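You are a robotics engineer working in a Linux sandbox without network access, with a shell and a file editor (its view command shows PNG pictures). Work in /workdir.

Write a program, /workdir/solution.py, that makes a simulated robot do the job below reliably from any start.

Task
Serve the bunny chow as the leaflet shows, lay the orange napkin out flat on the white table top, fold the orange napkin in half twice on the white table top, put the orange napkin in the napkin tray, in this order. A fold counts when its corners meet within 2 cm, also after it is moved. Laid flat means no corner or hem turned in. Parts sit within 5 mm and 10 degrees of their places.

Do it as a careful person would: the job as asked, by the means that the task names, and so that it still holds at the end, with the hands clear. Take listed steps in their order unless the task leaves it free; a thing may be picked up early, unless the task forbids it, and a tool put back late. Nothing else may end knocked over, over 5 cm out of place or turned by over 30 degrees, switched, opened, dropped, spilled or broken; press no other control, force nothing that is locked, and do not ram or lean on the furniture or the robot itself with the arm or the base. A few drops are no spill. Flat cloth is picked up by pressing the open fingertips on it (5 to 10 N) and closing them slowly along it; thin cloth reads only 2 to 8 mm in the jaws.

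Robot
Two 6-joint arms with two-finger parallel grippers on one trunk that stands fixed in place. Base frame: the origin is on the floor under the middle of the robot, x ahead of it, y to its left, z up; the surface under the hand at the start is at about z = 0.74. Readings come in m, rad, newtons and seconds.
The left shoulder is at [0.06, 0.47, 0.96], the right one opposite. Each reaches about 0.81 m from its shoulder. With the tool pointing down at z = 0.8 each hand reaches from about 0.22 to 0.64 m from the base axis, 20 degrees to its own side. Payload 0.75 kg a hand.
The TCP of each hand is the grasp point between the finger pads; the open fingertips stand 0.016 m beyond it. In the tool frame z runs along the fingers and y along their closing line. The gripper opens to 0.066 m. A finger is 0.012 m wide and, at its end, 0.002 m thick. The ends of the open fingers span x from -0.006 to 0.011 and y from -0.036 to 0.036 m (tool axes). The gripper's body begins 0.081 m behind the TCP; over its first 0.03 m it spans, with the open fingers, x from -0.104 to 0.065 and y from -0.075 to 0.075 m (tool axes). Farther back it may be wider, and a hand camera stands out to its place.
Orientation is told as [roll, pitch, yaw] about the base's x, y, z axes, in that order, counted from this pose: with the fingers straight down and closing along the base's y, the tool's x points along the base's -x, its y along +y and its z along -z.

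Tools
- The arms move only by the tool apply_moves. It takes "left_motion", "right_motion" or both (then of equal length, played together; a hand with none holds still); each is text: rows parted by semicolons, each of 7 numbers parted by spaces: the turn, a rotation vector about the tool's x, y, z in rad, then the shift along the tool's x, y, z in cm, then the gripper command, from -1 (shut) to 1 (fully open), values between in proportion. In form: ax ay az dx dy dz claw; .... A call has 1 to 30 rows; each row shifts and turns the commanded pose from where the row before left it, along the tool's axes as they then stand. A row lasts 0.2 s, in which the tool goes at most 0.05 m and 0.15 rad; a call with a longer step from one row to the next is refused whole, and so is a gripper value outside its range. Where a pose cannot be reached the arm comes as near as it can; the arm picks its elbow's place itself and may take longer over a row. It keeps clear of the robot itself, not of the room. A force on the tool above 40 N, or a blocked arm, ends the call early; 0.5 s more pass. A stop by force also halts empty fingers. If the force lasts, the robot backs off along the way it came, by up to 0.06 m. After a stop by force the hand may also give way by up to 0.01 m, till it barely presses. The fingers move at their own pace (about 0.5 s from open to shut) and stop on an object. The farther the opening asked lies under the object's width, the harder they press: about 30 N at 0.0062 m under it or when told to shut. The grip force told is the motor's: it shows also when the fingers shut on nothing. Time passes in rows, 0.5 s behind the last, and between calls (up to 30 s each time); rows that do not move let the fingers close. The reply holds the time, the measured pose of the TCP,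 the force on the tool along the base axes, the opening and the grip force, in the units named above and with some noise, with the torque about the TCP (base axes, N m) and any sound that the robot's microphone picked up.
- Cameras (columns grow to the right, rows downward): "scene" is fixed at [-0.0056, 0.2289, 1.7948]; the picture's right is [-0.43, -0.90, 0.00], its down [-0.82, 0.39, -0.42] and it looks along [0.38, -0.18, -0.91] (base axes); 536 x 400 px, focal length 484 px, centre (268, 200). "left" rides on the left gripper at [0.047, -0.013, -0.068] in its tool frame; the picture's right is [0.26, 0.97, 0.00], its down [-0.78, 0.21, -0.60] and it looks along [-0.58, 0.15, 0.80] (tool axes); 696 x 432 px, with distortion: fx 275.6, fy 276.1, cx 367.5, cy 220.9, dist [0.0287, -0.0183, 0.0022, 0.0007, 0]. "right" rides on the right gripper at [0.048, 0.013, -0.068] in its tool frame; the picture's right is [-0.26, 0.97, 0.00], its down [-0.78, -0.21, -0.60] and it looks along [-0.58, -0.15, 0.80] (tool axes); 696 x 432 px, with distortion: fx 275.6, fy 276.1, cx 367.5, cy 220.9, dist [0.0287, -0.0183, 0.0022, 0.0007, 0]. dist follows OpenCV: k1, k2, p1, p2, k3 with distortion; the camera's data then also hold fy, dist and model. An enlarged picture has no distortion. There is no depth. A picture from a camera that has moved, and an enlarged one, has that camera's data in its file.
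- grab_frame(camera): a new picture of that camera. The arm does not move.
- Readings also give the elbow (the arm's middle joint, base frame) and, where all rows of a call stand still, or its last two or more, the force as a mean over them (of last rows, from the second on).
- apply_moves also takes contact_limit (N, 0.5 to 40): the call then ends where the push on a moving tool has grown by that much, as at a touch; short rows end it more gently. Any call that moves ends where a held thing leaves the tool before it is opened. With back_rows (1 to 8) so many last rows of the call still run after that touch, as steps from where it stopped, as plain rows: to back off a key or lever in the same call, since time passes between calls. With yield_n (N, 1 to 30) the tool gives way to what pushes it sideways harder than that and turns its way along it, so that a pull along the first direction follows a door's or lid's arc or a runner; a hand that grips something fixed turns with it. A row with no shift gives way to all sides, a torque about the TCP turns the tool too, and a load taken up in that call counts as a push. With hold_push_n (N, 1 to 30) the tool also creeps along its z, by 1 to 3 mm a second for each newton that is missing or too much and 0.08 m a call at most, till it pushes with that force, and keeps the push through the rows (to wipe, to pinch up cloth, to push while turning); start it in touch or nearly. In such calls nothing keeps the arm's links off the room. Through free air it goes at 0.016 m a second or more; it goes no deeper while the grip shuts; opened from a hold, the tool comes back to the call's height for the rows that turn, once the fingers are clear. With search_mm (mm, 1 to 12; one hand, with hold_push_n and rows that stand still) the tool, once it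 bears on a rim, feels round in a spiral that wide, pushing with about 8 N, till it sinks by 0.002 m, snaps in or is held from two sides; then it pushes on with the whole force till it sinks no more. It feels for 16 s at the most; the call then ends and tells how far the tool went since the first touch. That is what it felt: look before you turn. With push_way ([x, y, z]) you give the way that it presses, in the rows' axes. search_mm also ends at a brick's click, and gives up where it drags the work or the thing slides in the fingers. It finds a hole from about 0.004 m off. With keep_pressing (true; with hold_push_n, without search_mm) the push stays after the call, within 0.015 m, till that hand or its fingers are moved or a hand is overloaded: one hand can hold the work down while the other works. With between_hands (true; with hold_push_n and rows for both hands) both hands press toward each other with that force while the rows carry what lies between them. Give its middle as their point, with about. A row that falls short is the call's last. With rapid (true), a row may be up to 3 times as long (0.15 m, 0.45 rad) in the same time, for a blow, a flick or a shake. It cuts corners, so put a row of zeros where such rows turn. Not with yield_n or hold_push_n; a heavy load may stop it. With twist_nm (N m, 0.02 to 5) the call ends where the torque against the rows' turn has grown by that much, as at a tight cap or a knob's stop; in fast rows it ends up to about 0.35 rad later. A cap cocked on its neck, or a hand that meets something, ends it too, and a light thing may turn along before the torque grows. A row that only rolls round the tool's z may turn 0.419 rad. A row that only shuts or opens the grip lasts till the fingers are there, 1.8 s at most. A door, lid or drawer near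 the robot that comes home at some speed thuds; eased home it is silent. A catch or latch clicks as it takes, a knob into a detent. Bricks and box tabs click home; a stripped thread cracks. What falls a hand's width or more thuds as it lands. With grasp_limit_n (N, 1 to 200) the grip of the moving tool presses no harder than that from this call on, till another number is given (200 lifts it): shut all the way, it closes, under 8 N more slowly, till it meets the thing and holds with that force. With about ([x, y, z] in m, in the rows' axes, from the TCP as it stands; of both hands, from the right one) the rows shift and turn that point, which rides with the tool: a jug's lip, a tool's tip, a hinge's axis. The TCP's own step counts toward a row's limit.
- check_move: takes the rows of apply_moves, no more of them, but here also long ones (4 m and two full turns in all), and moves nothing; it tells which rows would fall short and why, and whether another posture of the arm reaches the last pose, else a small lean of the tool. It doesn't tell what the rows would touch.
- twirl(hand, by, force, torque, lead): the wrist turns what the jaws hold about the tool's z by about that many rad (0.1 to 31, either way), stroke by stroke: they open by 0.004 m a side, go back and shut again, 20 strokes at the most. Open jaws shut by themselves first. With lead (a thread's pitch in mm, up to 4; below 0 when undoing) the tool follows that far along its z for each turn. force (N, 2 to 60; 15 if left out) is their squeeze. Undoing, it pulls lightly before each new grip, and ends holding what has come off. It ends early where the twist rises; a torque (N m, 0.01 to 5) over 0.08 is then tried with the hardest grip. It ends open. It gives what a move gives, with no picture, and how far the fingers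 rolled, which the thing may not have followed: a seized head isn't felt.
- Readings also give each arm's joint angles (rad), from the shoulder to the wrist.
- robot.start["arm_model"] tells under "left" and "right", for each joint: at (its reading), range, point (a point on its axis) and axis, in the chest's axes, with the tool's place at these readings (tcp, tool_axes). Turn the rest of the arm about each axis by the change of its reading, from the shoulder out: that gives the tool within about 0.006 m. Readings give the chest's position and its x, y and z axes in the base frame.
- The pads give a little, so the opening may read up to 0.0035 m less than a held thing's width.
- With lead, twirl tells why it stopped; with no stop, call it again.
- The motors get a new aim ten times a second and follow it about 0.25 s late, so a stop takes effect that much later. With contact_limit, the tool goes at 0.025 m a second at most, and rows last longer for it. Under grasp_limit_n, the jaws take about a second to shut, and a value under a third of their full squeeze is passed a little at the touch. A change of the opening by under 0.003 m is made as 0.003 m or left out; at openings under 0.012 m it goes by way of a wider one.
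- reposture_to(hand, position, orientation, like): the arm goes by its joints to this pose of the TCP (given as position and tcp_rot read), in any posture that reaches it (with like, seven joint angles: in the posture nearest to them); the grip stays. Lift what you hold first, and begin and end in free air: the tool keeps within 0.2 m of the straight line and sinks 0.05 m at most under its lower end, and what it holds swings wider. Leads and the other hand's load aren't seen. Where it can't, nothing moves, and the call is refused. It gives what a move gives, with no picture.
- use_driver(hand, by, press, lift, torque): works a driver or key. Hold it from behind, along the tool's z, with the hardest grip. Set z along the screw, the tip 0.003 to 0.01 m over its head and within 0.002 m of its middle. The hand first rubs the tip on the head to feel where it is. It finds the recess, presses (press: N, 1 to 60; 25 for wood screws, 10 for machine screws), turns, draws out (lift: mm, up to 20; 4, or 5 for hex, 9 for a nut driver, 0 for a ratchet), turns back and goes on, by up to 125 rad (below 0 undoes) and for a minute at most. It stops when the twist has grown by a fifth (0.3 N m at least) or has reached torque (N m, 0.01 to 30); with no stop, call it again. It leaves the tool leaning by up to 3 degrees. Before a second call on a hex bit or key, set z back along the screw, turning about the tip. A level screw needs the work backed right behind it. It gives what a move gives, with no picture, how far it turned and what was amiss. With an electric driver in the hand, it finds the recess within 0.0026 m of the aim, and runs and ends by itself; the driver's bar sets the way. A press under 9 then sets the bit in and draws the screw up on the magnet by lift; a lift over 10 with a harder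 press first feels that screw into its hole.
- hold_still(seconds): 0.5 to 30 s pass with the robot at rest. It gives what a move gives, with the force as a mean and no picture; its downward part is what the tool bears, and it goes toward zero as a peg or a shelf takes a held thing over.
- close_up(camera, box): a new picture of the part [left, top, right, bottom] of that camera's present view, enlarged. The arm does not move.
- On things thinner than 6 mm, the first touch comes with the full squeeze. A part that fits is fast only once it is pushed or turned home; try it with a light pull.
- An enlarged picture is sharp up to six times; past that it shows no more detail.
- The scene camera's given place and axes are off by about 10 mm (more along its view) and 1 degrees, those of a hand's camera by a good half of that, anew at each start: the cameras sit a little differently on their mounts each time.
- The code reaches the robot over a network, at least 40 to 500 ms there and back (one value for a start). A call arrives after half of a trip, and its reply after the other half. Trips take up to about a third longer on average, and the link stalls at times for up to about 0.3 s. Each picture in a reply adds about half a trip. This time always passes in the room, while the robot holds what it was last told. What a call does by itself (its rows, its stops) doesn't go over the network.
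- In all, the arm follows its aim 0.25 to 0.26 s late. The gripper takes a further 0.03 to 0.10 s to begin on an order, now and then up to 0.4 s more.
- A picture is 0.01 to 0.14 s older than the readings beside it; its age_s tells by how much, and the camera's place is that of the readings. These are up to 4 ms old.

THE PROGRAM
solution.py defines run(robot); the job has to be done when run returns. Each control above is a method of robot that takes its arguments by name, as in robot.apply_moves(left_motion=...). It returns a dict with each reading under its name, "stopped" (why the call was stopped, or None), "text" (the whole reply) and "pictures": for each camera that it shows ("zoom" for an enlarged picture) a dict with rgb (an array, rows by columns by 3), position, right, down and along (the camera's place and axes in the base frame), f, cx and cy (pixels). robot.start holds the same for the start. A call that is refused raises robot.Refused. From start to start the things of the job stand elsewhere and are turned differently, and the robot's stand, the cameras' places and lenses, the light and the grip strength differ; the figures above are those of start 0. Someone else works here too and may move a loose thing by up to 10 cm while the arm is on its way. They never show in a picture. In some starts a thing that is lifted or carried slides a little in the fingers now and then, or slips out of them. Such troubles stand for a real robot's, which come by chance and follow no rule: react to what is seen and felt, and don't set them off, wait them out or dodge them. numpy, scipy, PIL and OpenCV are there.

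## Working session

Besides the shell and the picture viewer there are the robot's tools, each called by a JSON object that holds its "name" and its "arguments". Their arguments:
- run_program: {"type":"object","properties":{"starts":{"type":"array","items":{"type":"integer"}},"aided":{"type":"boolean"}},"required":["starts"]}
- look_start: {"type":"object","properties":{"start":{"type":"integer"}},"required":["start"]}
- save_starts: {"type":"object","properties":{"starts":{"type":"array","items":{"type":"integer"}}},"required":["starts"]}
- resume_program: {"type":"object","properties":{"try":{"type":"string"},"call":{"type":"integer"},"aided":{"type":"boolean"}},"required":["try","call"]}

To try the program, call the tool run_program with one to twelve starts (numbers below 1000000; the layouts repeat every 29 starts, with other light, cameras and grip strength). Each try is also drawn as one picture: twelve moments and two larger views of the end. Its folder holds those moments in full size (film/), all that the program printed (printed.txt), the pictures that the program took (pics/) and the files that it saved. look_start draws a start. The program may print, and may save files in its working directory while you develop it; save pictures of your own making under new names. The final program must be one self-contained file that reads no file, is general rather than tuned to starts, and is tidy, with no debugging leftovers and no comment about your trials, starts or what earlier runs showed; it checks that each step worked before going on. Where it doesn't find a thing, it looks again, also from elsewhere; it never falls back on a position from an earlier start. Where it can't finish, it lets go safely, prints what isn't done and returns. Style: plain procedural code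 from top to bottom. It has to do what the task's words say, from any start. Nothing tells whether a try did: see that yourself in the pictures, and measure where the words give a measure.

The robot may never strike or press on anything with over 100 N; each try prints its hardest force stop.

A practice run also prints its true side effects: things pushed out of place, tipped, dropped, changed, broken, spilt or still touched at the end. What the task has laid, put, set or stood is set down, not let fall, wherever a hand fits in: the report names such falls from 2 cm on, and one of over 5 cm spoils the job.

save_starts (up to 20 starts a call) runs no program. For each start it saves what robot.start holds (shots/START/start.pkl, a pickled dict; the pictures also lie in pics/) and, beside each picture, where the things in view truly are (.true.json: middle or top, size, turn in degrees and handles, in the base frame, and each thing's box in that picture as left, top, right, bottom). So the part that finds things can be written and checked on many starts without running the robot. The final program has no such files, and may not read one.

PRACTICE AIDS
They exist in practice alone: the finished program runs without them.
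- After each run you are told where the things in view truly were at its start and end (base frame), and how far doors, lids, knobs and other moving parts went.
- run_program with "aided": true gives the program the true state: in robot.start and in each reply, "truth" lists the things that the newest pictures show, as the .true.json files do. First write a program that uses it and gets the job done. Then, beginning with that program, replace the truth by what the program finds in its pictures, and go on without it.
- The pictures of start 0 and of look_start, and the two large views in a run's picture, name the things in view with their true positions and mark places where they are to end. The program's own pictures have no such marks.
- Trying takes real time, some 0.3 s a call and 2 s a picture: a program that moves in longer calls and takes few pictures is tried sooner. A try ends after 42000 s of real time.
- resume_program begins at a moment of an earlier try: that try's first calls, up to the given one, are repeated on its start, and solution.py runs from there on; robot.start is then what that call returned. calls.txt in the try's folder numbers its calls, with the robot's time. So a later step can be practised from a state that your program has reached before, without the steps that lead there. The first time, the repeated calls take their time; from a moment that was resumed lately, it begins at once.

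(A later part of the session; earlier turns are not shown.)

```bash
cd /workdir && cat src/p8_fold.py src/p9_run.py
```

```text
# ---------------------------------------------------------------- folding

# The napkin is pinched along its middle and lifted, so that its halves hang together; then it is laid down, crease first.
# The way down: how far the fingertips have gone on, their height, and the hand's tilt.
LAYING = np.array([(0.0, 0.162, 0.15), (0.006, 0.148, 0.18), (0.045, 0.133, 0.25), (0.075, 0.108, 0.33),
                   (0.11, 0.075, 0.45), (0.15, 0.03, 0.6), (0.18, 0.012, 0.65)])
ENTERING = np.array([(-0.132, 0.03, 0.4), (-0.118, 0.065, 0.35), (-0.08, 0.08, 0.35), (0.0, 0.062, 0.45), (0.04, 0.042, 0.55), (0.062, 0.026, 0.6)])
LEAVING = np.array([(0.016, 0.02, -0.08), (0.018, 0.06, -0.35)])
TRAY_LEVEL = 0.011
# The woven stripes: their spacing, and how far the first two lie from the narrow and from the wide margin's hem.
STRIPE = 0.0339
MARGINS = (0.007, 0.016, 0.041, 0.05)
V = dict(cycles=1, force=7.0, lean2=0.17, tilt2=0.52, insets1=(0.018, 0.018), insets2=(0.012, 0.018), regrip=(0.034, 0.5, 0.008), seed=True, up=0.018)


def tipped(pose, forward, angle):
    """This pose, with the hand leaning over in this direction."""
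    angles = Rotation.from_matrix(spin(angle * np.r_[-forward[1], forward[0], 0.0]) @ attitude(pose) @ DOWN).as_euler("xyz")
    return np.r_[pose[:3], pose[3:] + wrap(angles - pose[3:])]


def route_of(grip, forward, steps):
    """The poses of a hand that goes from this grip through these steps of [ahead, height, tilt]."""
    return np.array([tipped(grip + np.r_[ahead * forward, height, 0, 0, 0], forward, tilt) for ahead, height, tilt in steps])


def route_cost(hand, route, skip=()):
    return awkwardness(hand, np.array(route), np.full(len(route), 0.024), ["heap", *skip]).sum()


def stripe_offsets(views):
    """How far the middle of the spread napkin lies from its middle stripe, ahead and to the left: it is towards the wider margin."""
    corners, offsets = spread_corners(views)[:, :2], []
    paleness = [np.where(view["free"], -view["hue"][..., 1], np.nan) for view in views]
    for sides in ([[0, 3], [1, 2]], [[0, 1], [3, 2]]):
        hems = np.linspace(corners[sides][:, 0], corners[sides][:, 1], 60)
        hems = JOB["cloth"][length(hems[..., None, :] - JOB["cloth"]).argmin(-1)]
        inward = unit(hems[:, ::-1] - hems)
        pale = [np.nanmean(from_above(views, paleness, at_height(hems + inset * inward, TABLE + 0.002)), 0) for inset in MARGINS]
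        wide = (pale[1] + pale[3] - pale[0] - pale[2]) @ [1, -1]
        print('   stripes', (pale[1] + pale[3] - pale[0] - pale[2]).round(2), end='')  #D
        offsets.append(np.sign(wide) * (MARGINS[1] - MARGINS[0]) / 2)
    return offsets


def middle_of_side(hand, side, offset):
    """Look at a side of the napkin, given as [x, y, direction], with this hand's own camera.  Gives it anew,
    at the hem beside the cloth's middle, and the length of cloth that a ridge has already taken up there."""
    view = look(hand)
    along, inward = np.arange(-0.095, 0.0955, 0.001), np.arange(-0.025, 0.065, 0.001)
    points = at_height(laid(combinations(along, -SIDE[hand] * inward), side), TABLE + 0.002).reshape(len(along), -1, 3)
    like, flanks = from_above([view], [likeness(view, "cloth")], points), np.abs(np.abs(along) - 0.03) < 0.012
    if np.isnan(like[flanks]).all(0).any():
        return np.r_[side[:3], 0.0]
    hem = inward[0] + 0.001 * (1 - np.nanmean(like[flanks], 0)).sum()
    paleness = np.where(like > 0.5, from_above([view], [-view["hue"][..., 1]], points), np.nan)[:, (inward > hem + 0.006) & (inward < hem + 0.036)]
    paleness = ndimage.gaussian_filter1d(np.nan_to_num(paleness - np.nanmean(paleness)).mean(1), 2.0)
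    guesses = combinations(np.arange(-0.02, 0.0205, 0.001), np.arange(0.0, 0.032, 0.002))
    stripes = guesses[:, :1] - offset + STRIPE * np.arange(-2, 3) - guesses[:, 1:] / 2 * np.sign(np.arange(-2, 3))
    scores = np.interp(stripes, along, paleness) @ [0.5, 1, 0.7, 1, 0.5] - 10 * np.abs(guesses[:, 0])
    ahead, taken = guesses[scores.argmax()]
    print('   middle', hand, 'ahead %.0f taken %.0f hem %.0f score %.2f' % (ahead * 1e3, taken * 1e3, hem * 1e3, scores.max())); sidemap(view, points, stripes[scores.argmax()], hem)  #D
    return np.r_[laid([ahead, -SIDE[hand] * hem], side), side[2], taken]


def lay_down(routes, forward):
    """Draw the hanging napkin down along these routes, let go of its crease and slip the fingers off it."""
    glide({hand: route[:2] for hand, route in routes.items()}, pace=0.015)
    stack('   hang'); snap('hang', at=np.mean([where(h)[:3] for h in routes], 0) - [0, 0, .07], rad=.2)  #D
    glide({hand: route[2:-3] for hand, route in routes.items()}, pace=0.015)
    glide({hand: route[-3:] for hand, route in routes.items()}, pace=0.012)
    stack('   low %s %s' % ([round((where(h)[2] - TABLE) * 1e3) for h in routes], [gap(h) for h in routes]))  #D
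    set_opening(routes, 0.02, 2)
    glide({hand: route_of(route[-1], forward, LEAVING) for hand, route in routes.items()}, pace=0.012)
    for hand in routes:
        renew_aim(hand)
    stack('   off')  #D
    JOB["cloth"] = np.mean([route[-1, :2] for route in routes.values()], 0) - 0.055 * forward + circle(0.1)


def ridge_pose(hand, point, yaw, layers):
    """A hand, leaning outward, with its fingers closing along this direction.  Over the narrow strip its long side is turned outward."""
    facing, lean = (1, -0.15) if layers == 1 else (-1, V['lean2'])
    return unwound(hand, [*point, TABLE, 0.0, lean, yaw - facing * SIDE[hand] * np.pi / 2])


def ridge_grips(sides, layers):
    """The poses in which the hands pinch a ridge that runs between the middles of these sides."""
    yaw, insets = heading(sides["left"][:2] - sides["right"][:2]) - np.pi / 2, V['insets%d' % layers]
    return {hand: ridge_pose(hand, laid([0.0, -SIDE[hand] * inset], sides[hand]), yaw, layers) for hand, inset in zip(HANDS, insets)}


def pinch(grips, spans):
    """Gather so much cloth into a ridge at these grips, ease off the table and shut the fingers.  True if all hands hold it."""
    gather(grips, spans, 0.014)
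    creep({hand: raised(where(hand), 0.002) for hand in grips})
    return shut(grips)


def take_sheet(sides):
    """Pinch the spread napkin at the middles of these sides.  Gives the grips, and whether they hold."""
    sides = {hand: middle_of_side(hand, sides[hand], JOB["offsets"][0]) for hand in HANDS}
    grips = ridge_grips(sides, 1)
    return grips, pinch(grips, {hand: max(0.044 - sides[hand][3], 0.022) for hand in HANDS})


def take_strip(sides):
    """Pinch the once folded napkin at the middles of these sides.  Gives the grips, and whether they hold.
    The lower layer only follows into a ridge that has already begun, so the crease is taken and lifted first."""
    sides = {hand: middle_of_side(hand, sides[hand], JOB["offsets"][1]) for hand in HANDS}
    crease = ridge_grips(sides, 2)["left"]
    if not pinch({"left": crease}, {"left": max(0.043 - sides["left"][3], 0.022)}):
        return {"left": crease}, False
    ends('left')  #D
    if V['up']: creep({"left": crease + np.r_[0.003 * unit(sides["right"][:2] - crease[:2]), V['up'], 0, 0, 0]})
    ends('left up %.0f' % ((where('left')[2] - TABLE) * 1e3))  #D
    hem = ridge_grips(sides, 2)["right"]
    if V['seed']:
        gather({"right": hem}, {"right": OPENING}, OPENING - 0.009)
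        ends('seeded')  #D
        glide({"right": raised(backed(hem, 0.06), 0.025)}, pace=0.015)
        renew_aim("right")
        set_opening(["right"], OPENING)
    sides["right"] = middle_of_side("right", sides["right"], JOB["offsets"][1])
    hem = ridge_grips(sides, 2)["right"]
    return {"left": crease, "right": hem}, pinch({"right": hem}, {"right": max(0.042 - sides["right"][3], 0.022)})


def reach_of_ends(hand, yaw):
    """How far behind and ahead of this hand the ends of the napkin lie on the table."""
    view, place = look(hand), np.r_[where(hand)[:2], yaw]
    along, outward = np.arange(0.06, 0.16, 0.001), np.arange(-0.03, 0.012, 0.002)
    points = at_height(laid(combinations(np.r_[-along, along], SIDE[hand] * outward), place), TABLE + 0.002).reshape(2 * len(along), -1, 3)
    like = np.nan_to_num(from_above([view], [likeness(view, "cloth")], points)).reshape(2, len(along), -1)
    return np.percentile(((like > 0.5) * along[:, None]).max(1), 80, axis=1)


def lifts_evenly(grips):
    """Lift the pinched napkin a little.  True if all its layers are drawn in alike from both ends."""
    starts = {hand: np.r_[where(hand)[:2], grips[hand][2:]] for hand in HANDS}
    for height in (0.035, 0.045):
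        creep({hand: raised(starts[hand], height) for hand in HANDS}, pace=0.012)
    yaw = heading(starts["left"][:2] - starts["right"][:2]) - np.pi / 2
    JOB['tag'] = 'lifted'  #D
    reaches = np.array([reach_of_ends(hand, yaw) for hand in HANDS])
    JOB['tag'] = None; return judge(reaches, yaw)  #D
    return holds(HANDS) and np.ptp(reaches) < 0.016


def fold(corners, layers):
    """Both hands take the middles of the napkin's sides, lift it, and lay it down towards the robot.
    False if it did not come up evenly; it is then set down again."""
    sides = {hand: np.r_[(near + far) / 2, heading(far - near)] for hand, (near, far) in zip(HANDS, corners[[[1, 0], [2, 3]], :2])}
    stack('FOLD %d' % layers, -way(sides['left'][2]))  #D
    hover(ridge_grips(sides, layers))
    ends('start')  #D
    grips, held = take_sheet(sides) if layers == 1 else take_strip(sides)
    ends('pinched')  #D
    if not held or not lifts_evenly(grips):
        smooth_down(grips)
        return False
    span, routes = hands_span() + 0.002, {}
    hang = np.array([np.clip(JOB["spot"][0] + 0.15, 0.515, 0.53), np.clip(corners[:, 1].mean(), -0.02, JOB["spot"][1])])
    steps = LAYING * [1, 1, 1 if layers == 1 else V['tilt2']]
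    for hand in HANDS:
        over = ridge_pose(hand, hang + [0.0, SIDE[hand] * span / 2], 0.0, layers)
        routes[hand] = np.vstack([raised(np.r_[where(hand)[:2], grips[hand][2:]], steps[0, 1]), route_of(over, way(np.pi), steps)])
    print('   cost', [round(route_cost(h, [grips[h], *routes[h]])) for h in routes], *[g.round(2) for g in grips.values()])  #D
    lay_down(routes, way(np.pi))
    return True


def smooth_strip():
    """Draw the once folded napkin straight.  Gives its corners once it is seen to lie flat, else None."""
    for pulls in range(6):
        views = see_napkin()
        if views is None or not 0.3 < cloth_share() < 0.6:
            return None
        corners = spread_corners(views)
        stack('STRIP share %.3f %s %s' % (cloth_share(), corners[:, 3].round(2), (side_lengths(corners) * 1e3).round())); topmap('strip', views, cloth_box()[:2], marks=corners[:, :2])  #D
        if side_lengths(corners)[2] > 0.286 - 0.002 * pulls:
            return corners
        tighten(corners, 0.328, pulls % 2)
    return None


def turn_strip():
    """Turn the once folded napkin a quarter round on the table, its crease to the left, with a fingertip of each hand."""
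    start, end = cloth_box(), np.r_[JOB["spot"][0], min(JOB["spot"][1], 0.0), -np.pi / 2]
    places = np.linspace(start, end, 7)
    slide([{hand: cloth_pose(hand, laid([0.0, SIDE[hand] * 0.12], place), 0.0, place[2] + np.pi / 2)[0] for hand in HANDS} for place in places])
    JOB["cloth"] = end[:2] + circle(0.1)


def lies_in_layers(layers):
    """Look at the napkin.  Gives its corners if it lies as a clean rectangle of so many layers, else None."""
    views = see_napkin()
    if views is None:
        return None
    corners = spread_corners(views)
    excess = side_lengths(corners) - NAPKIN / np.repeat([min(layers, 2), max(layers / 2, 1)], 2)
    nap('L%d share %.3f %s %s' % (layers, cloth_share(), corners[:, 3].round(2), (excess * 1e3).round())); topmap('L%d' % layers, views, cloth_box()[:2], marks=corners[:, :2])  #D
    return corners if excess.min() > -0.03 and excess.max() < 0.016 and 0.88 < layers * cloth_share() < 1.08 else None


def carry_route(crease, across):
    """The grip on the middle of a crease, given as [x, y, the way out], and the route from there into the tray."""
    opening, tilt, inset = V['regrip']
    grip = unwound("left", [*laid([-inset, 0.0], crease), TABLE, 0.0, 0.0, crease[2] + across])
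    entry = crease[2] + wrap(PLACE["tray"][2] - crease[2], np.pi / 2)
    route = route_of(np.r_[PLACE["tray"][:2], grip[2:5], grip[5] + entry - crease[2]], way(entry), ENTERING)
    route[:2, :2] += np.outer([1.0, 0.7], grip[:2] - route[0, :2])
    return np.vstack([raised(tipped(grip, way(crease[2]), tilt), opening / 2 * np.sin(tilt)), route])


def plan_entry(start):
    """Where the napkin that lies here is to lie beside the tray, and how the hand is turned against its crease."""
    plans = []
    for entry, across in combinations(PLACE["tray"][2] + np.arange(4) * np.pi / 2, [-np.pi / 2, np.pi / 2]):
        place = np.r_[PLACE["tray"][:2] - 0.235 * way(entry), start[2] + wrap(entry - start[2])]
        route = carry_route(np.r_[laid([0.074, 0.0], place), entry], across)
        cost = route_cost("left", route, ["tray"]) + 100 * (np.abs(route[:, 5] - bearing("left", route)).max() > 2.8)
        cost += 100 * (laid(rounded(0.074, 0.074, 0.0), place)[:, 0].min() < JOB["edge"] + 0.01) + 100 * (np.sin(entry) < 0.25)
        plans.append((cost + 20 * length(place[:2] - start[:2]), place, across))
    print('   carry costs', [round(p[0]) for p in plans], PLACE['tray'])  #D
    return min(plans, key=lambda plan: plan[0])[1:]


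def slide_folded(start, end):
    """Under the left hand's open fingertips, turn the folded napkin and slide it to this place."""
    turned = np.r_[start[:2] - max(own_frame(end, start[:2])[0], 0.0) * way(end[2]), end[2]]
    places = np.vstack([np.linspace(start, turned, 5), np.linspace(turned, end, int(length(end[:2] - turned[:2]) / 0.04) + 2)[1:]])
    plans = []
    for twist, aside in combinations(np.arange(4) * np.pi / 2, [0.0, -0.025]):
        poses = [cloth_pose("left", laid([-0.005, aside], place), 0.004, place[2] + twist, OPENING) for place in places]
        wound = np.abs(np.diff([pose[5] for pose, _ in poses])).max() > 1.5
        plans.append((sum(cost for _, cost in poses) + 1000 * wound - 40 * aside, [{"left": pose} for pose, _ in poses]))
    print('   slide costs', [round(p[0]) for p in plans], start, end)  #D
    slide(min(plans, key=lambda plan: plan[0])[1], OPENING)
    JOB["cloth"] = end[:2] + circle(0.07)


def see_crease(facing):
    """Look at the folded napkin.  Gives the middle of the edge that faces about this way as [x, y, the way out], or None."""
    views = see_napkin()
    if views is None:
        return None
    box = cloth_box()
    box[2] = facing + wrap(box[2] - facing, np.pi / 2)
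    ahead, aside = own_frame(box, JOB["cloth"]).T
    middle = (aside[ahead > 0.03].min() + aside[ahead > 0.03].max()) / 2
    rel('BESIDE'); topmap('beside', views, box[:2], .16)  #D
    return np.r_[laid([ahead[np.abs(aside - middle) < 0.02].max(), middle], box), box[2]]


def see_in_tray():
    """Look into the tray.  Gives the outline of the napkin there, or None."""
    views = [look_at("left", PLACE["tray"][:2] + [ahead, 0.0], 0.33) for ahead in (0.02, -0.06)]
    measure(views[1], "tray", 0.0)
    points = at_height(grid(PLACE["tray"][:2] - 0.18, PLACE["tray"][:2] + 0.18, 0.002), TABLE + TRAY_LEVEL)
    JOB["cloth"] = largest_piece(np.nan_to_num(from_above(views, [likeness(view, "cloth on wood") for view in views], points)) > 0.5, points)
    topmap('tray', views, PLACE['tray'], .16, marks=[] if JOB['cloth'] is None else JOB['cloth'][::15]); rel('TRAY')  #D
    return JOB["cloth"]


def square_in_tray():
    """Slide the napkin under two fingertips until it lies within the tray's rim.  True once it is seen to."""
    for tries_left in (3, 2, 1, 0):
        if see_in_tray() is None:
            return False
        box, reach = cloth_box(), np.abs(own_frame(PLACE["tray"], JOB["cloth"])).max()
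        print('   in tray', own_frame(PLACE['tray'], box[:2]).round(3), np.degrees(wrap(PLACE["tray"][2] - box[2], np.pi / 2)).round(), reach.round(3))  #D
        if reach < 0.092 or not tries_left:
            return reach < 0.1
        start = np.r_[at_height(box, TABLE + TRAY_LEVEL), 0.0, 0.0, 0.0]
        end = np.r_[at_height(PLACE["tray"], TABLE + TRAY_LEVEL), 0.0, 0.0, wrap(PLACE["tray"][2] - box[2], np.pi / 2)]
        slide([{"left": pose} for pose in np.linspace(start, end, 3)], OPENING)


def put_in_tray():
    """Slide the folded napkin to the tray's side, take it by its last crease and draw it in over the rim."""
    hand, start = "left", cloth_box() + [0.0, 0.0, np.pi]
    measure(look_at(hand, PLACE["tray"], 0.3), "tray", 0.14)
    place, across = plan_entry(start)
    for _ in range(4):
        if length(start[:2] - place[:2]) > 0.02 or abs(wrap(start[2] - place[2])) > 0.25:
            slide_folded(start, place)
        crease = see_crease(place[2])
        if crease is None:
            return False
        start = np.r_[laid([-0.074, 0.0], crease), crease[2]]
        print('   beside', ((start - place) * 1e3).round()); checkpoint('beside')  #D
        if length(start[:2] - place[:2]) > 0.02:
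            continue
        grip, *route = carry_route(crease, across)
        hover({hand: grip})
        glide({hand: raised(grip, 0.04)}, pace=0.015, opening=V['regrip'][0])
        lower({hand: grip}, [0.022, 0.01, 0.003])
        press([hand], 3.0, 0.006)
        stack('   astride'); snap('astride', 'left')  #D
        if shut([hand]):
            stack('   gripped'); snap('gripped', 'left')  #D
            lay_down({hand: np.array(route)}, way(place[2]))
            return square_in_tray()
        lift_off([hand])
    return False


# ---------------------------------------------------------------- the job

NAPKIN_STEPS = ("napkin laid flat", "first fold", "second fold", "napkin in the tray")


def serve_all():
    """Look over the table and put the parts on the board in the leaflet's order.  True if all sit there."""
    views = survey(0.0) or survey(0.03) or survey(-0.04)
    if not views:
        return False
    find_things(views[:6])
    JOB["home"] = PLACE["board"].copy()
    if not all(name in PLACE or look_for(name) for name in SEATS):
        return False
    draw_out_board()
    for name in SEATS:
        JOB['tag'] = name  #D
        if not serve(name):
            return False
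        JOB["done"].append(name)
    checkpoint('served')  #D
    return True


def fold_once():
    """Spread the napkin and fold it in half.  True once it is seen to lie so."""
    for _ in range(4):
        corners = lay_flat()
        if corners is None:
            return False
        JOB["done"].append("napkin laid flat")
        JOB['Q'] = corners; checkpoint('flat')  #D
        if fold(corners, 1):
            return lies_in_layers(2) is not None
    return False


def fold_again():
    """Fold the once folded napkin in half.  True once it is seen to lie so."""
    turn_strip()
    for _ in range(6):
        corners = smooth_strip()
        if corners is None:
            return False
        JOB['Q'] = corners; checkpoint('turned')  #D
        if fold(corners, 2):
            return lies_in_layers(4) is not None
    return False


def fold_twice():
    JOB["done"] = list(SEATS)
    if not fold_once():
        return False
    JOB["done"].append("first fold")
    return fold_again()


def do_napkin():
    JOB["spot"] = napkin_spot()
    print('NAPKIN spot', JOB['spot'], JOB['edge'], PLACE.get('leaflet'), PLACE['tray'])  #D
    make_room()
    checkpoint('room')  #D
    if any(fold_twice() for _ in range(V['cycles'])):
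        JOB["done"].append("second fold")
        checkpoint('f2')  #D
        if put_in_tray():
            JOB["done"].append("napkin in the tray")
        checkpoint('tray')  #D
    if slide_board(JOB["home"]):
        JOB["done"].append("board back in its place")


def run(robot):
    begin(robot)
    for hand in HANDS:
        renew_aim(hand)
    if serve_all():
        do_napkin()
    for hand in HANDS:
        park(hand)
    missing = [step for step in (*SEATS, *NAPKIN_STEPS, "board back in its place") if step not in JOB["done"]]
    if missing:
        print("Not done:", ", ".join(missing))
```

```bash
cd /workdir && cat src/p5_serve.py
```

```text
# ---------------------------------------------------------------- finding things

def largest_piece(mask, points):
    """The outline of the largest piece that this mask marks on a grid of points; None if it is too small for the napkin."""
    mask = cv2.morphologyEx(mask.astype(np.uint8), cv2.MORPH_OPEN, np.ones((3, 3), np.uint8))
    loop = max(cv2.findContours(mask, cv2.RETR_EXTERNAL, cv2.CHAIN_APPROX_NONE)[0], key=cv2.contourArea, default=None)
    if loop is None or cv2.contourArea(loop) * length(points[1, 0] - points[0, 0]) ** 2 < 0.007:
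        return None
    return points[loop[:, 0, 1], loop[:, 0, 0], :2]


def find_cloth(views, low, high, step=0.003):
    """The outline of the napkin on the table in this area, or None."""
    points = at_height(grid(low, high, step), TABLE + 0.002)
    mask = np.nan_to_num(from_above(views, [likeness(view, "cloth") for view in views], points)) > 0.5
    for name in PLACE:
        if name in PATCH:
            mask &= distance_to(name, points)[0] > 0
    return largest_piece(mask, points)


def find_table_edge(views):
    """Where the table top begins, on the robot's side."""
    points = at_height(grid((0.1, -0.4), (0.45, 0.4), 0.003), TABLE)
    share = np.nan_to_num(from_above(views, [likeness(view, "table") for view in views], points)).mean(1)
    return points[np.argmax(share > 0.6 * share.max()), 0, 0]


def find_things(views):
    """Find the leaflet, the table's edge, the loose parts and the napkin in pictures of the whole table."""
    if "leaflet" not in PLACE:
        place, score = find_leaflet(views)
        if score > 0.25:
            PLACE["leaflet"] = place
    JOB["edge"] = find_table_edge(views)
    loose = [name for name in SEATS if name not in JOB["done"]]
    for name in loose:
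        PLACE.pop(name, None)
        LEVEL.pop(name, None)
    for name in loose:
        place, score = spot(views, name, (0.15, -0.75), (0.75, 0.4), avoid=[thing for thing in PLACE if thing in PATCH])
        if score > 0.25:
            PLACE[name] = place
    JOB["cloth"] = find_cloth(views, (0.15, -0.4), (0.8, 0.7))
    if JOB["cloth"] is not None:
        PLACE["heap"] = np.r_[JOB["cloth"].mean(0), 0.0]


def look_for(name):
    """Search for a part that is not where it was: first around there, then all over the table."""
    if name in PLACE:
        view = look_at(nearer_hand(PLACE[name]), PLACE[name], 0.3)
        measure(view, "board", 0.0)
        for level in (0.0, BOARD_TOP):
            LEVEL[name] = level
            if measure(view, name, 0.14, tilt=0.1) and (distance_to("board", at_height(PLACE[name], 0.0))[0] < 0) == (level > 0):
                return True
    for shift in (0.03, -0.04):
        for hand in HANDS:
            travel(hand, overview_poses(hand, shift * SIDE[hand])[0])
        find_things(overview(HANDS, shift))
        if name in PLACE and measure(look_at(nearer_hand(PLACE[name]), PLACE[name], 0.22), name, 0.04):
            return True
    return False


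# ---------------------------------------------------------------- planning the grasps

GRIP = {"loaf": 9, "plug": 6, "chutney": 20, "carrot": 20, "raita": 20, "spoon": 20}
BREAD = ("loaf", "plug")
HOVER = 0.05


def seat_of(name):
    """Where a part belongs, as [x, y, yaw]; the plug goes by the loaf that it closes."""
    if name == "plug":
        return PLACE["loaf"]
    return np.r_[laid(SEATS[name][:2], PLACE["board"]), PLACE["board"][2]]


def grasps_of(name):
    """Ways to hold a part, as rows of the hand's pose in the part's frame and the width held."""
    pitches, across = np.arange(-0.8, 0.81, 0.1), [-np.pi / 2, np.pi / 2]
    if name == "loaf":
        return combinations([0], [0], [0.04], [-0.07, 0, 0.07], pitches, across, [0.058])
    if name == "plug":
        return np.vstack([combinations([0], [0], [0.0155], [-0.12, 0, 0.12], pitches, yaws, [width])
                          for yaws, width in ((across, 0.04), ([0, np.pi], 0.056))])
    if name == "spoon":
        return np.vstack([combinations([-0.04, -0.028, -0.015, 0.0], [0], [0.0028 + 0.01 * roll ** 2], [roll], pitches, [0, np.pi], [0.011])
                          for roll in (-0.4, -0.3, -0.15, 0, 0.15, 0.3, 0.4)])
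    return combinations([0], [0], [0.017], [0], pitches, np.arange(24) * np.pi / 12, [0.0415])


def wide_enough(width):
    return np.minimum(OPENING, width + np.where(width < 0.02, 0.013, 0.02))


def holding_poses(hand, grasps, places, level):
    xy = places[..., :2] + grasps[..., :1] * way(places[..., 2])
    angles = grasps[..., 3:6] + places[..., 2:] * [0, 0, 1]
    return unwound(hand, np.concatenate([at_height(xy, TABLE + level + grasps[..., 2]), angles], -1))


def awkwardness(hand, poses, openings, skip):
    """The cost of working at these poses: 100 or more where they are out of reach or touch something."""
    cost = np.maximum(strain(hand, poses), strain(hand, backed(poses, HOVER)) / 2) + strain(hand, raised(poses, HOVER)) // 100 * 2
    cost[cost >= 50] = 200.0
    for opening in np.unique(openings):
        these = (cost < 50) & (openings == opening)
        room = np.minimum(*(clearance(p[these], hand_points(opening), skip) for p in (poses, backed(poses, 0.025))))
        cost[these] += np.clip(1 - room / 0.014, 0, 9) ** 2 * 6 + 100 * (room < 0)
    return cost


def seat_choices(name):
    """Rows of the turns about the vertical, and about the spoon's handle, that a part may have over its seat."""
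    turns = np.arange(0, 2 * np.pi, PERIOD.get(name, np.pi / 12))
    return combinations(turns, np.arange(-0.4, 0.41, 0.1) if name == "spoon" else [0.0])


def seat_costs(hand, name, grasps):
    """For each of these grasps and each seat choice, the cost of putting the part in its seat."""
    costs = []
    for yaw, roll in seat_choices(name):
        poses = holding_poses(hand, grasps, seat_of(name) + [0, 0, yaw], SEATS[name][2] + 0.004 * (name == "spoon"))
        poses[:, 3] += roll * np.cos(grasps[:, 5])
        costs.append(awkwardness(hand, poses, grasps[:, 6] + 0.007, (name, "board") + ("loaf",) * (name == "plug")) + 5 * abs(roll))
    return np.array(costs).T


def lean_costs(hand, grasps):
    return 6 * np.abs(grasps[:, 3]) + 2 * np.abs(grasps[:, 4]) + (hand == "left") + (grasps[:, 6] == 0.056)


def pick_choices(hand, name):
    """The best grasps for a part where it lies, and their costs."""
    grasps, level = grasps_of(name), LEVEL.get(name, 0.0)
    under = ["board"] * (level > 0) + ["loaf"] * (level > 0.03)
    poses = holding_poses(hand, grasps, PLACE[name], level)
    cost = awkwardness(hand, poses, wide_enough(grasps[:, 6]), [name] + under) + lean_costs(hand, grasps)
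    best = np.argsort(cost)[:60]
    return grasps[best], cost[best]


def plan_part(name):
    """The cost, hand and grasp of the best way to take a part straight to its seat."""
    plans = []
    for hand in HANDS:
        grasps, cost = pick_choices(hand, name)
        cost = cost + seat_costs(hand, name, grasps).min(1)
        plans.append((cost.min(), hand, grasps[cost.argmin()], None))
    return min(plans, key=lambda plan: plan[0])


def plan_relay(name):
    """The cost, hand, grasp and free place for a part that must be put down and taken anew on its way."""
    steps = np.arange(-0.175, 0.18, 0.025)
    places = PLACE[name] + combinations(steps, steps, np.arange(12) * np.pi / 6)
    points = at_height(places[:, None, :2] + np.linspace(-1, 1, 3)[:, None] * SIZE[name][0] * way(places[:, None, 2]), TABLE)
    room = [distance_to(thing, points)[0] for thing in PLACE if thing in SIZE and thing != name] + [points[..., 0] - JOB["edge"]]
    if JOB["cloth"] is not None:
        room.append(length(points[..., None, :2] - JOB["cloth"][::4]).min(-1))
    room = np.min(room, axis=(0, 2)) - SIZE[name][1]
    places, onward = places[room > 0.015], []
    for hand in HANDS:
        grasps = grasps_of(name)[grasps_of(name)[:, 5] < np.pi + 0.1]
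        cost = seat_costs(hand, name, grasps).min(1) + lean_costs(hand, grasps)
        onward += [cost[i] + 2 * strain(hand, holding_poses(hand, grasps[i], places, 0.0)) for i in np.argsort(cost)[:40]]
    onward = np.min(onward, 0) + 60 * np.maximum(0.05 - room[room > 0.015], 0)
    plans = [(200.0, None, None, None)]
    for hand in HANDS:
        for grasp, cost in list(zip(*pick_choices(hand, name)))[:8]:
            few = np.argsort(onward + strain(hand, holding_poses(hand, grasp, places, 0.0)))[:30]
            poses = holding_poses(hand, grasp, places[few], 0.0)
            cost = cost + onward[few] + awkwardness(hand, poses, np.full(len(few), grasp[6] + 0.01), [name])
            plans.append((cost.min(), hand, grasp, places[few[cost.argmin()]]))
    return min(plans, key=lambda plan: plan[0])


def plan_step(name):
    """The best next move of a part.  Only where there is no other may the hand come close over the soft heap of cloth."""
    for level in (0.0, -0.035):
        LEVEL["heap"] = level
        cost, hand, grasp, place = plan_part(name)
        if cost > 12:
            cost, hand, grasp, place = min(plan_relay(name), (cost + 2, hand, grasp, place), key=lambda plan: plan[0])
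        if cost < 100:
            break
    return cost, hand, grasp, place


# ---------------------------------------------------------------- serving

def draw_out_board():
    """If a seat lies too near the robot's deck, grip the board between two hollows and draw it out a little."""
    start = PLACE["board"]
    for pull in (0.0, 0.015, 0.03, 0.042):
        PLACE["board"] = start + [pull, 0, 0]
        upright = {name: grasps_of(name)[np.abs(grasps_of(name)[:, 3:5]).sum(1) < 0.01] for name in ("loaf", "chutney", "spoon")}
        if all(min(seat_costs(hand, name, grasps[:12]).min() for hand in HANDS) < 1.2 for name, grasps in upright.items()):
            break
    PLACE["board"] = start
    if not pull:
        return
    hand = "right"
    measure(look_at(hand, start, 0.3), "board", 0.14)
    pairs = np.array([(seat_of(a)[:2], seat_of(b)[:2]) for a in DISHES for b in DISHES if a != b])
    poses = unwound(hand, np.c_[at_height(pairs.mean(1), TABLE + 0.0105), np.zeros((6, 2)), heading(pairs[:, 0] - pairs[:, 1]) + np.pi / 2])
    pose = poses[(awkwardness(hand, poses, np.full(6, 0.056), ["board"]) - poses[:, 0]).argmin()]
    travel(hand, raised(pose, 0.04), 0.056)
    lower({hand: pose}, [0.02, 0.008, 0.0])
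    set_opening([hand], 0.0, grasp_limit_n=25)
    set_opening([hand], 0.0)
    print('   board grip', gap(hand), pull)  #D
    creep({hand: pose + [pull, 0, 0, 0, 0, 0]}, pace=0.005)
    let_go(hand, 0.04)
    measure(look_at(hand, start + [pull, 0, 0], 0.3), "board", 0.06)
    print('   board', PLACE['board'] - start)  #D


def let_go(hand, width):
    """Open the fingers and draw back; where they catch in a hollow, ease them out of it first."""
    opening, start = min(OPENING, width + 0.008), where(hand)
    for rise in (0.005, 0.01, 0.015):
        set_opening([hand], opening, 2)
        if gap(hand) < opening - 0.003:
            set_opening([hand], opening, 2)
        if gap(hand) > opening - 0.003:
            break
        print('   CAUGHT', gap(hand))  #D
        set_opening([hand], 0.0)
        creep({hand: raised(start, rise)})
    else:
        set_opening([hand], opening, 2)
    glide({hand: backed(ARM[hand]["goal"], HOVER + 0.02)}, pace=0.012)
    renew_aim(hand)


def pick_up(name, hand, grasp):
    """Take a part with this grasp.  Gives its origin and axes in the tool's frame, or None."""
    level, above = LEVEL.get(name, 0.0), SIZE[name][3] - grasp[2]
    planned = holding_poses(hand, grasp, PLACE[name], level)
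    park(other(hand))
    travel(hand, backed(planned, HOVER + above), OPENING)
    fit = measure(look(hand), name, 0.03, tilt=0.1 if level and name != "plug" else 0.008)
    if not fit:
        look_for(name)
        return None
    pose = holding_poses(hand, grasp, PLACE[name], level)
    if length(pose[:2] - planned[:2]) > 0.015 or abs(pose[5] - planned[5]) > 0.25:
        return None
    if level:
        pose[:2] += fit["axes"][:2, 2] * (grasp[2] + above / 2)
        pose[2] = max(pose[2], TABLE + BOARD_TOP + 0.001)
    glide({hand: backed(pose, above + 0.024)}, pace=0.012, opening=wide_enough(grasp[6]))
    for back in (above + 0.012, above / 4 + 0.003, 0.0):
        creep({hand: backed(pose, back)})
    trim([hand], 0.002, 2)
    set_opening([hand], 0.0, grasp_limit_n=GRIP[name])
    set_opening([hand], 0.0)
    print('   grip', name, hand, grasp.round(2), gap(hand), JOB['reply'][hand + '_grasp_force'], ((where(hand) - pose) * 1e3).round(1)[:3])  #D
    if not grasp[6] * (0.7 if name in BREAD else 1.0) - 0.004 < gap(hand) < grasp[6] + 0.005:
        let_go(hand, grasp[6])
        return None
    now = where(hand)
    origin, axes = attitude(now).T @ (body_of(name)[1] - now[:3]), attitude(now).T @ fit["axes"]
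    origin[1] = -grasp[2] * axes[1, 2]
    LEVEL.pop(name, None)
    glide({hand: raised(pose, 0.035)}, pace=0.012)
    return None if has_lost(hand, name, grasp) else (origin, axes)


def pose_for(hand, hold, place, level, roll=0.0):
    """The hand's pose at which what it holds is at this place."""
    axes, pivot = turn(2, place[2]) @ turn(0, roll), np.array([0, 0, 0.006])
    tool = axes @ hold[1].T
    return make_pose(hand, at_height(place, TABLE + level) + pivot - axes @ pivot - tool @ hold[0], tool)


def see_held(view, name, hold, width):
    """Fit the part between the fingers, which squash the bread.  Gives its origin and axes in the tool's frame."""
    tip, tool = view["tool"]
    closing = np.abs(hold[1][1])
    squash = 1 - closing ** 2 * (1 - view["gap"] / width) * (name in BREAD)
    fits = [fit_shape(view, lambda eye: edges_of(name, eye / squash) * np.r_[squash, squash, 1, 1, 1],
                      tip + tool @ (hold[0] + shift), tool @ hold[1], np.r_[0.004 - 0.003 * closing, 0.015 + 0.05 * closing],
                      reaches=(16, 10, 6, 4, 3))
            for shift in ([0, 0, 0], [0, 0, 0.007], [0.005, 0, 0], [-0.005, 0, 0])]
    fit = max(fits, key=lambda fit: fit["met"] * (1.15 if fit is fits[0] else 1))
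    print('   held', name, fit['met'], round(fit['share'], 2), ((tool.T @ (fit["origin"] - tip) - hold[0]) * 1e3).round(1), np.degrees(spin_of(tool.T @ fit['axes'] @ hold[1].T)).round(1))  #D
    return (tool.T @ (fit["origin"] - tip), tool.T @ fit["axes"]) if fit["share"] > 0.45 and fit["met"] > 20 else hold


def held_body(view, name, hold):
    tip, tool = view["tool"]
    return [(name, tip + tool @ hold[0], tool @ hold[1])]


def load_of(name, hold):
    """What travel() has to know of a held part."""
    points = np.vstack([at_height(loop[::4], z) for rings in BODIES[name] for loop, z in rings])
    return dict(load=hold[0] + points @ hold[1].T, skip=[name], pace=0.025)


def has_lost(hand, name, grasp):
    """True if the part has left the fingers; it is then thought to lie under them."""
    if gap(hand) > grasp[6] / 2:
        return False
    print('   LOST', name, where(hand))  #D
    PLACE[name] = np.r_[where(hand)[:2], PLACE[name][2]]
    glide({hand: raised(where(hand), 0.03)})
    renew_aim(hand)
    look_for(name)
    return True


def wiggle(hand):
    """Circle the fingertips from the wrist, so that a part that rests on the rim of its seat slips in."""
    pose, steps = ARM[hand]["goal"], np.arange(1, 19)
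    arm = attitude(pose)[:, 2] * (WRIST + TIP[2])
    swings = [spin(at_height(size * way(angle), 0.0)) for size, angle in zip(np.interp(steps, [0, 9, 16, 18], [0.012, 0.028, 0.028, 0]), steps * 0.85)]
    play({hand: [np.r_[make_pose(hand, pose[:3] + swing @ arm - arm, swing @ attitude(pose)), 0.0] for swing in swings]})


def see_board_past(hand, name, hold):
    """Measure the board, looking past the part in the hand."""
    for aside in (0.12, -0.12, 0.0):
        view = look_at(hand, PLACE["board"][:2] + [0, aside], 0.28, **load_of(name, hold))
        held = held_body(view, name, hold)
        fit = measure(view, "board", 0.0, held) or measure(view, "board", 0.14, held)
        if fit:
            return fit
    return None


def aim_at_seat(name, hand, grasp, hold):
    """Carry the held part over its seat and aim it by sight.  Gives the pose in which it
    will sit, its turn there and how it lies in the hand, or None if it is lost on the way."""
    seen = None
    for _ in range(3):
        yaw, roll = seat_choices(name)[seat_costs(hand, name, grasp[None])[0].argmin()]
        planned = pose_for(hand, hold, seat_of(name) + [0, 0, yaw], SEATS[name][2], roll)
        travel(hand, raised(planned, 0.035 if name == "plug" else 0.05), **load_of(name, hold))
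        if has_lost(hand, name, grasp):
            return None
        view = look(hand)
        hold = see_held(view, name, hold, grasp[6])
        seen = measure(view, "board", 0.0, held_body(view, name, hold)) or seen
        if name == "plug":
            seen = measure(view, "loaf", 0.0, held_body(view, name, hold)) or seen
        pose = pose_for(hand, hold, seat_of(name) + [0, 0, yaw], SEATS[name][2], roll)
        print('   aim', ((pose - planned) * 1e3).round(1), seen and (seen['met'], round(float(seen['share']), 2))); aim_truth(view, name, hold)  #D
        if not seen:
            seen = see_board_past(hand, name, hold)
        elif length(pose[:2] - planned[:2]) < 0.015:
            break
    # The fingertips stay above the rim of the seat.
    pose[2] = max(pose[2], TABLE + (SEATS["loaf"][2] + SIZE["loaf"][3] + 0.005 if name == "plug" else BOARD_TOP))
    return pose, yaw, hold


def went_in(name, hand, grasp, hold, pose):
    """Ease the held part into its seat.  False if it is felt or seen to catch on the rim."""
    for height in (0.006, 0.0015):
        creep({hand: raised(pose, height)})
    if name != "plug":
        press([hand], 3.0, 0.007)
        print('   pressed', ((where(hand) - pose) * 1e3).round(1)[:3], round(push_felt(hand), 1), end='')  #D
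        wiggle(hand)
    print('   end', ((where(hand) - pose) * 1e3).round(1)[:3], round(push_felt(hand), 1))  #D
    high = where(hand)[2] - pose[2]
    if name == "spoon":
        return creep({hand: raised(where(hand), 0.002)})
    if name in DISHES:
        return high < 0.0035
    origin, axes = see_held(look(hand), name, hold, grasp[6])
    seat_truth(name)  #D
    return high < 0.006 and length(spin_of(axes @ hold[1].T)[:2]) < 0.07


def put_in_seat(name, hand, grasp, hold):
    """Set the held part down in its seat, aiming anew where it catches.  False if it is lost on the way."""
    for tries_left in (2, 1, 0):
        aim = aim_at_seat(name, hand, grasp, hold)
        if aim is None:
            return False
        pose, yaw, hold = aim
        lower({hand: pose}, [0.028, 0.02, 0.012])
        trim([hand], 0.0007)
        if has_lost(hand, name, grasp):
            return False
        if went_in(name, hand, grasp, hold, pose) or not tries_left:
            break
        glide({hand: raised(pose, 0.03)}, pace=0.012)
    LEVEL[name], PLACE[name] = SEATS[name][2], seat_of(name) + [0, 0, yaw]
    let_go(hand, grasp[6])
    return True


def put_aside(name, hand, grasp, hold, place):
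    pose = pose_for(hand, hold, place, 0.0)
    travel(hand, raised(pose, 0.03), **load_of(name, hold))
    if not has_lost(hand, name, grasp):
        lower({hand: pose}, [0.012, 0.002])
        press([hand], 2.0, 0.01)
        PLACE[name] = place
        let_go(hand, grasp[6])


def misfit(hand, name):
    """Look at a part on the board.  Under 1 if it sits well in its seat."""
    set_opening([hand], OPENING)
    for distance in (0.0, 0.2, 0.27):
        view = look_at(hand, seat_of(name), distance) if distance else look(hand)
        base = measure(view, "board", distance / 5)
        if name == "plug":
            base = measure(view, "loaf", 0.0)
            PLACE[name][:2] = PLACE["loaf"][:2]
        fit = measure(view, name, 0.0, tilt=0.008 if name == "plug" else 0.15)
        if base and fit:
            turned = wrap(PLACE[name][2] - seat_of(name)[2], PERIOD.get(name, 1e-9))
            high = (fit["origin"][2] - base["origin"][2] - SEATS[name][2]) * (name != "plug")
            print('   seen', (own_frame(seat_of(name), PLACE[name]) * 1e3).round(1), 'yaw %.1f high %.1f tilt %.1f share %.2f' % (np.degrees(turned), high * 1e3, np.degrees(np.arccos(fit['axes'][2, 2])), fit['share']), distance)  #D
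            aside, lean = length(PLACE[name][:2] - seat_of(name)[:2]), length(fit["axes"][:2, 2])
            if name == "spoon":
                return max(aside / 0.007, abs(turned) / 0.12, high / 0.005, lean / 0.13)
            return max(aside / 0.0035, abs(turned) / 0.1, high / 0.0028, lean / 0.055)
    look_for(name)
    return 9.0


def serve(name):
    """Bring one part to its seat.  True once it is seen to sit there."""
    puts = 0
    for _ in range(12):
        if name not in PLACE and not look_for(name):
            return False
        part, (cost, hand, grasp, place) = name, plan_step(name)
        neighbours = [thing for thing in SEATS if thing in PLACE and thing != name and thing not in JOB["done"]]
        if cost > 100 and neighbours:
            part = min(neighbours, key=lambda thing: length(PLACE[thing][:2] - PLACE[name][:2]))
            cost, hand, grasp, place = plan_relay(part)
        if cost > 100:
            return False
        hold = pick_up(part, hand, grasp)
        if hold and place is not None:
            put_aside(part, hand, grasp, hold, place)
        elif hold and put_in_seat(name, hand, grasp, hold):
            puts += 1
            r = misfit(hand, name)
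            seat_truth(name)  #D
            if r < (1.0 if puts < 3 else 1.8):
                return True
    return False
```

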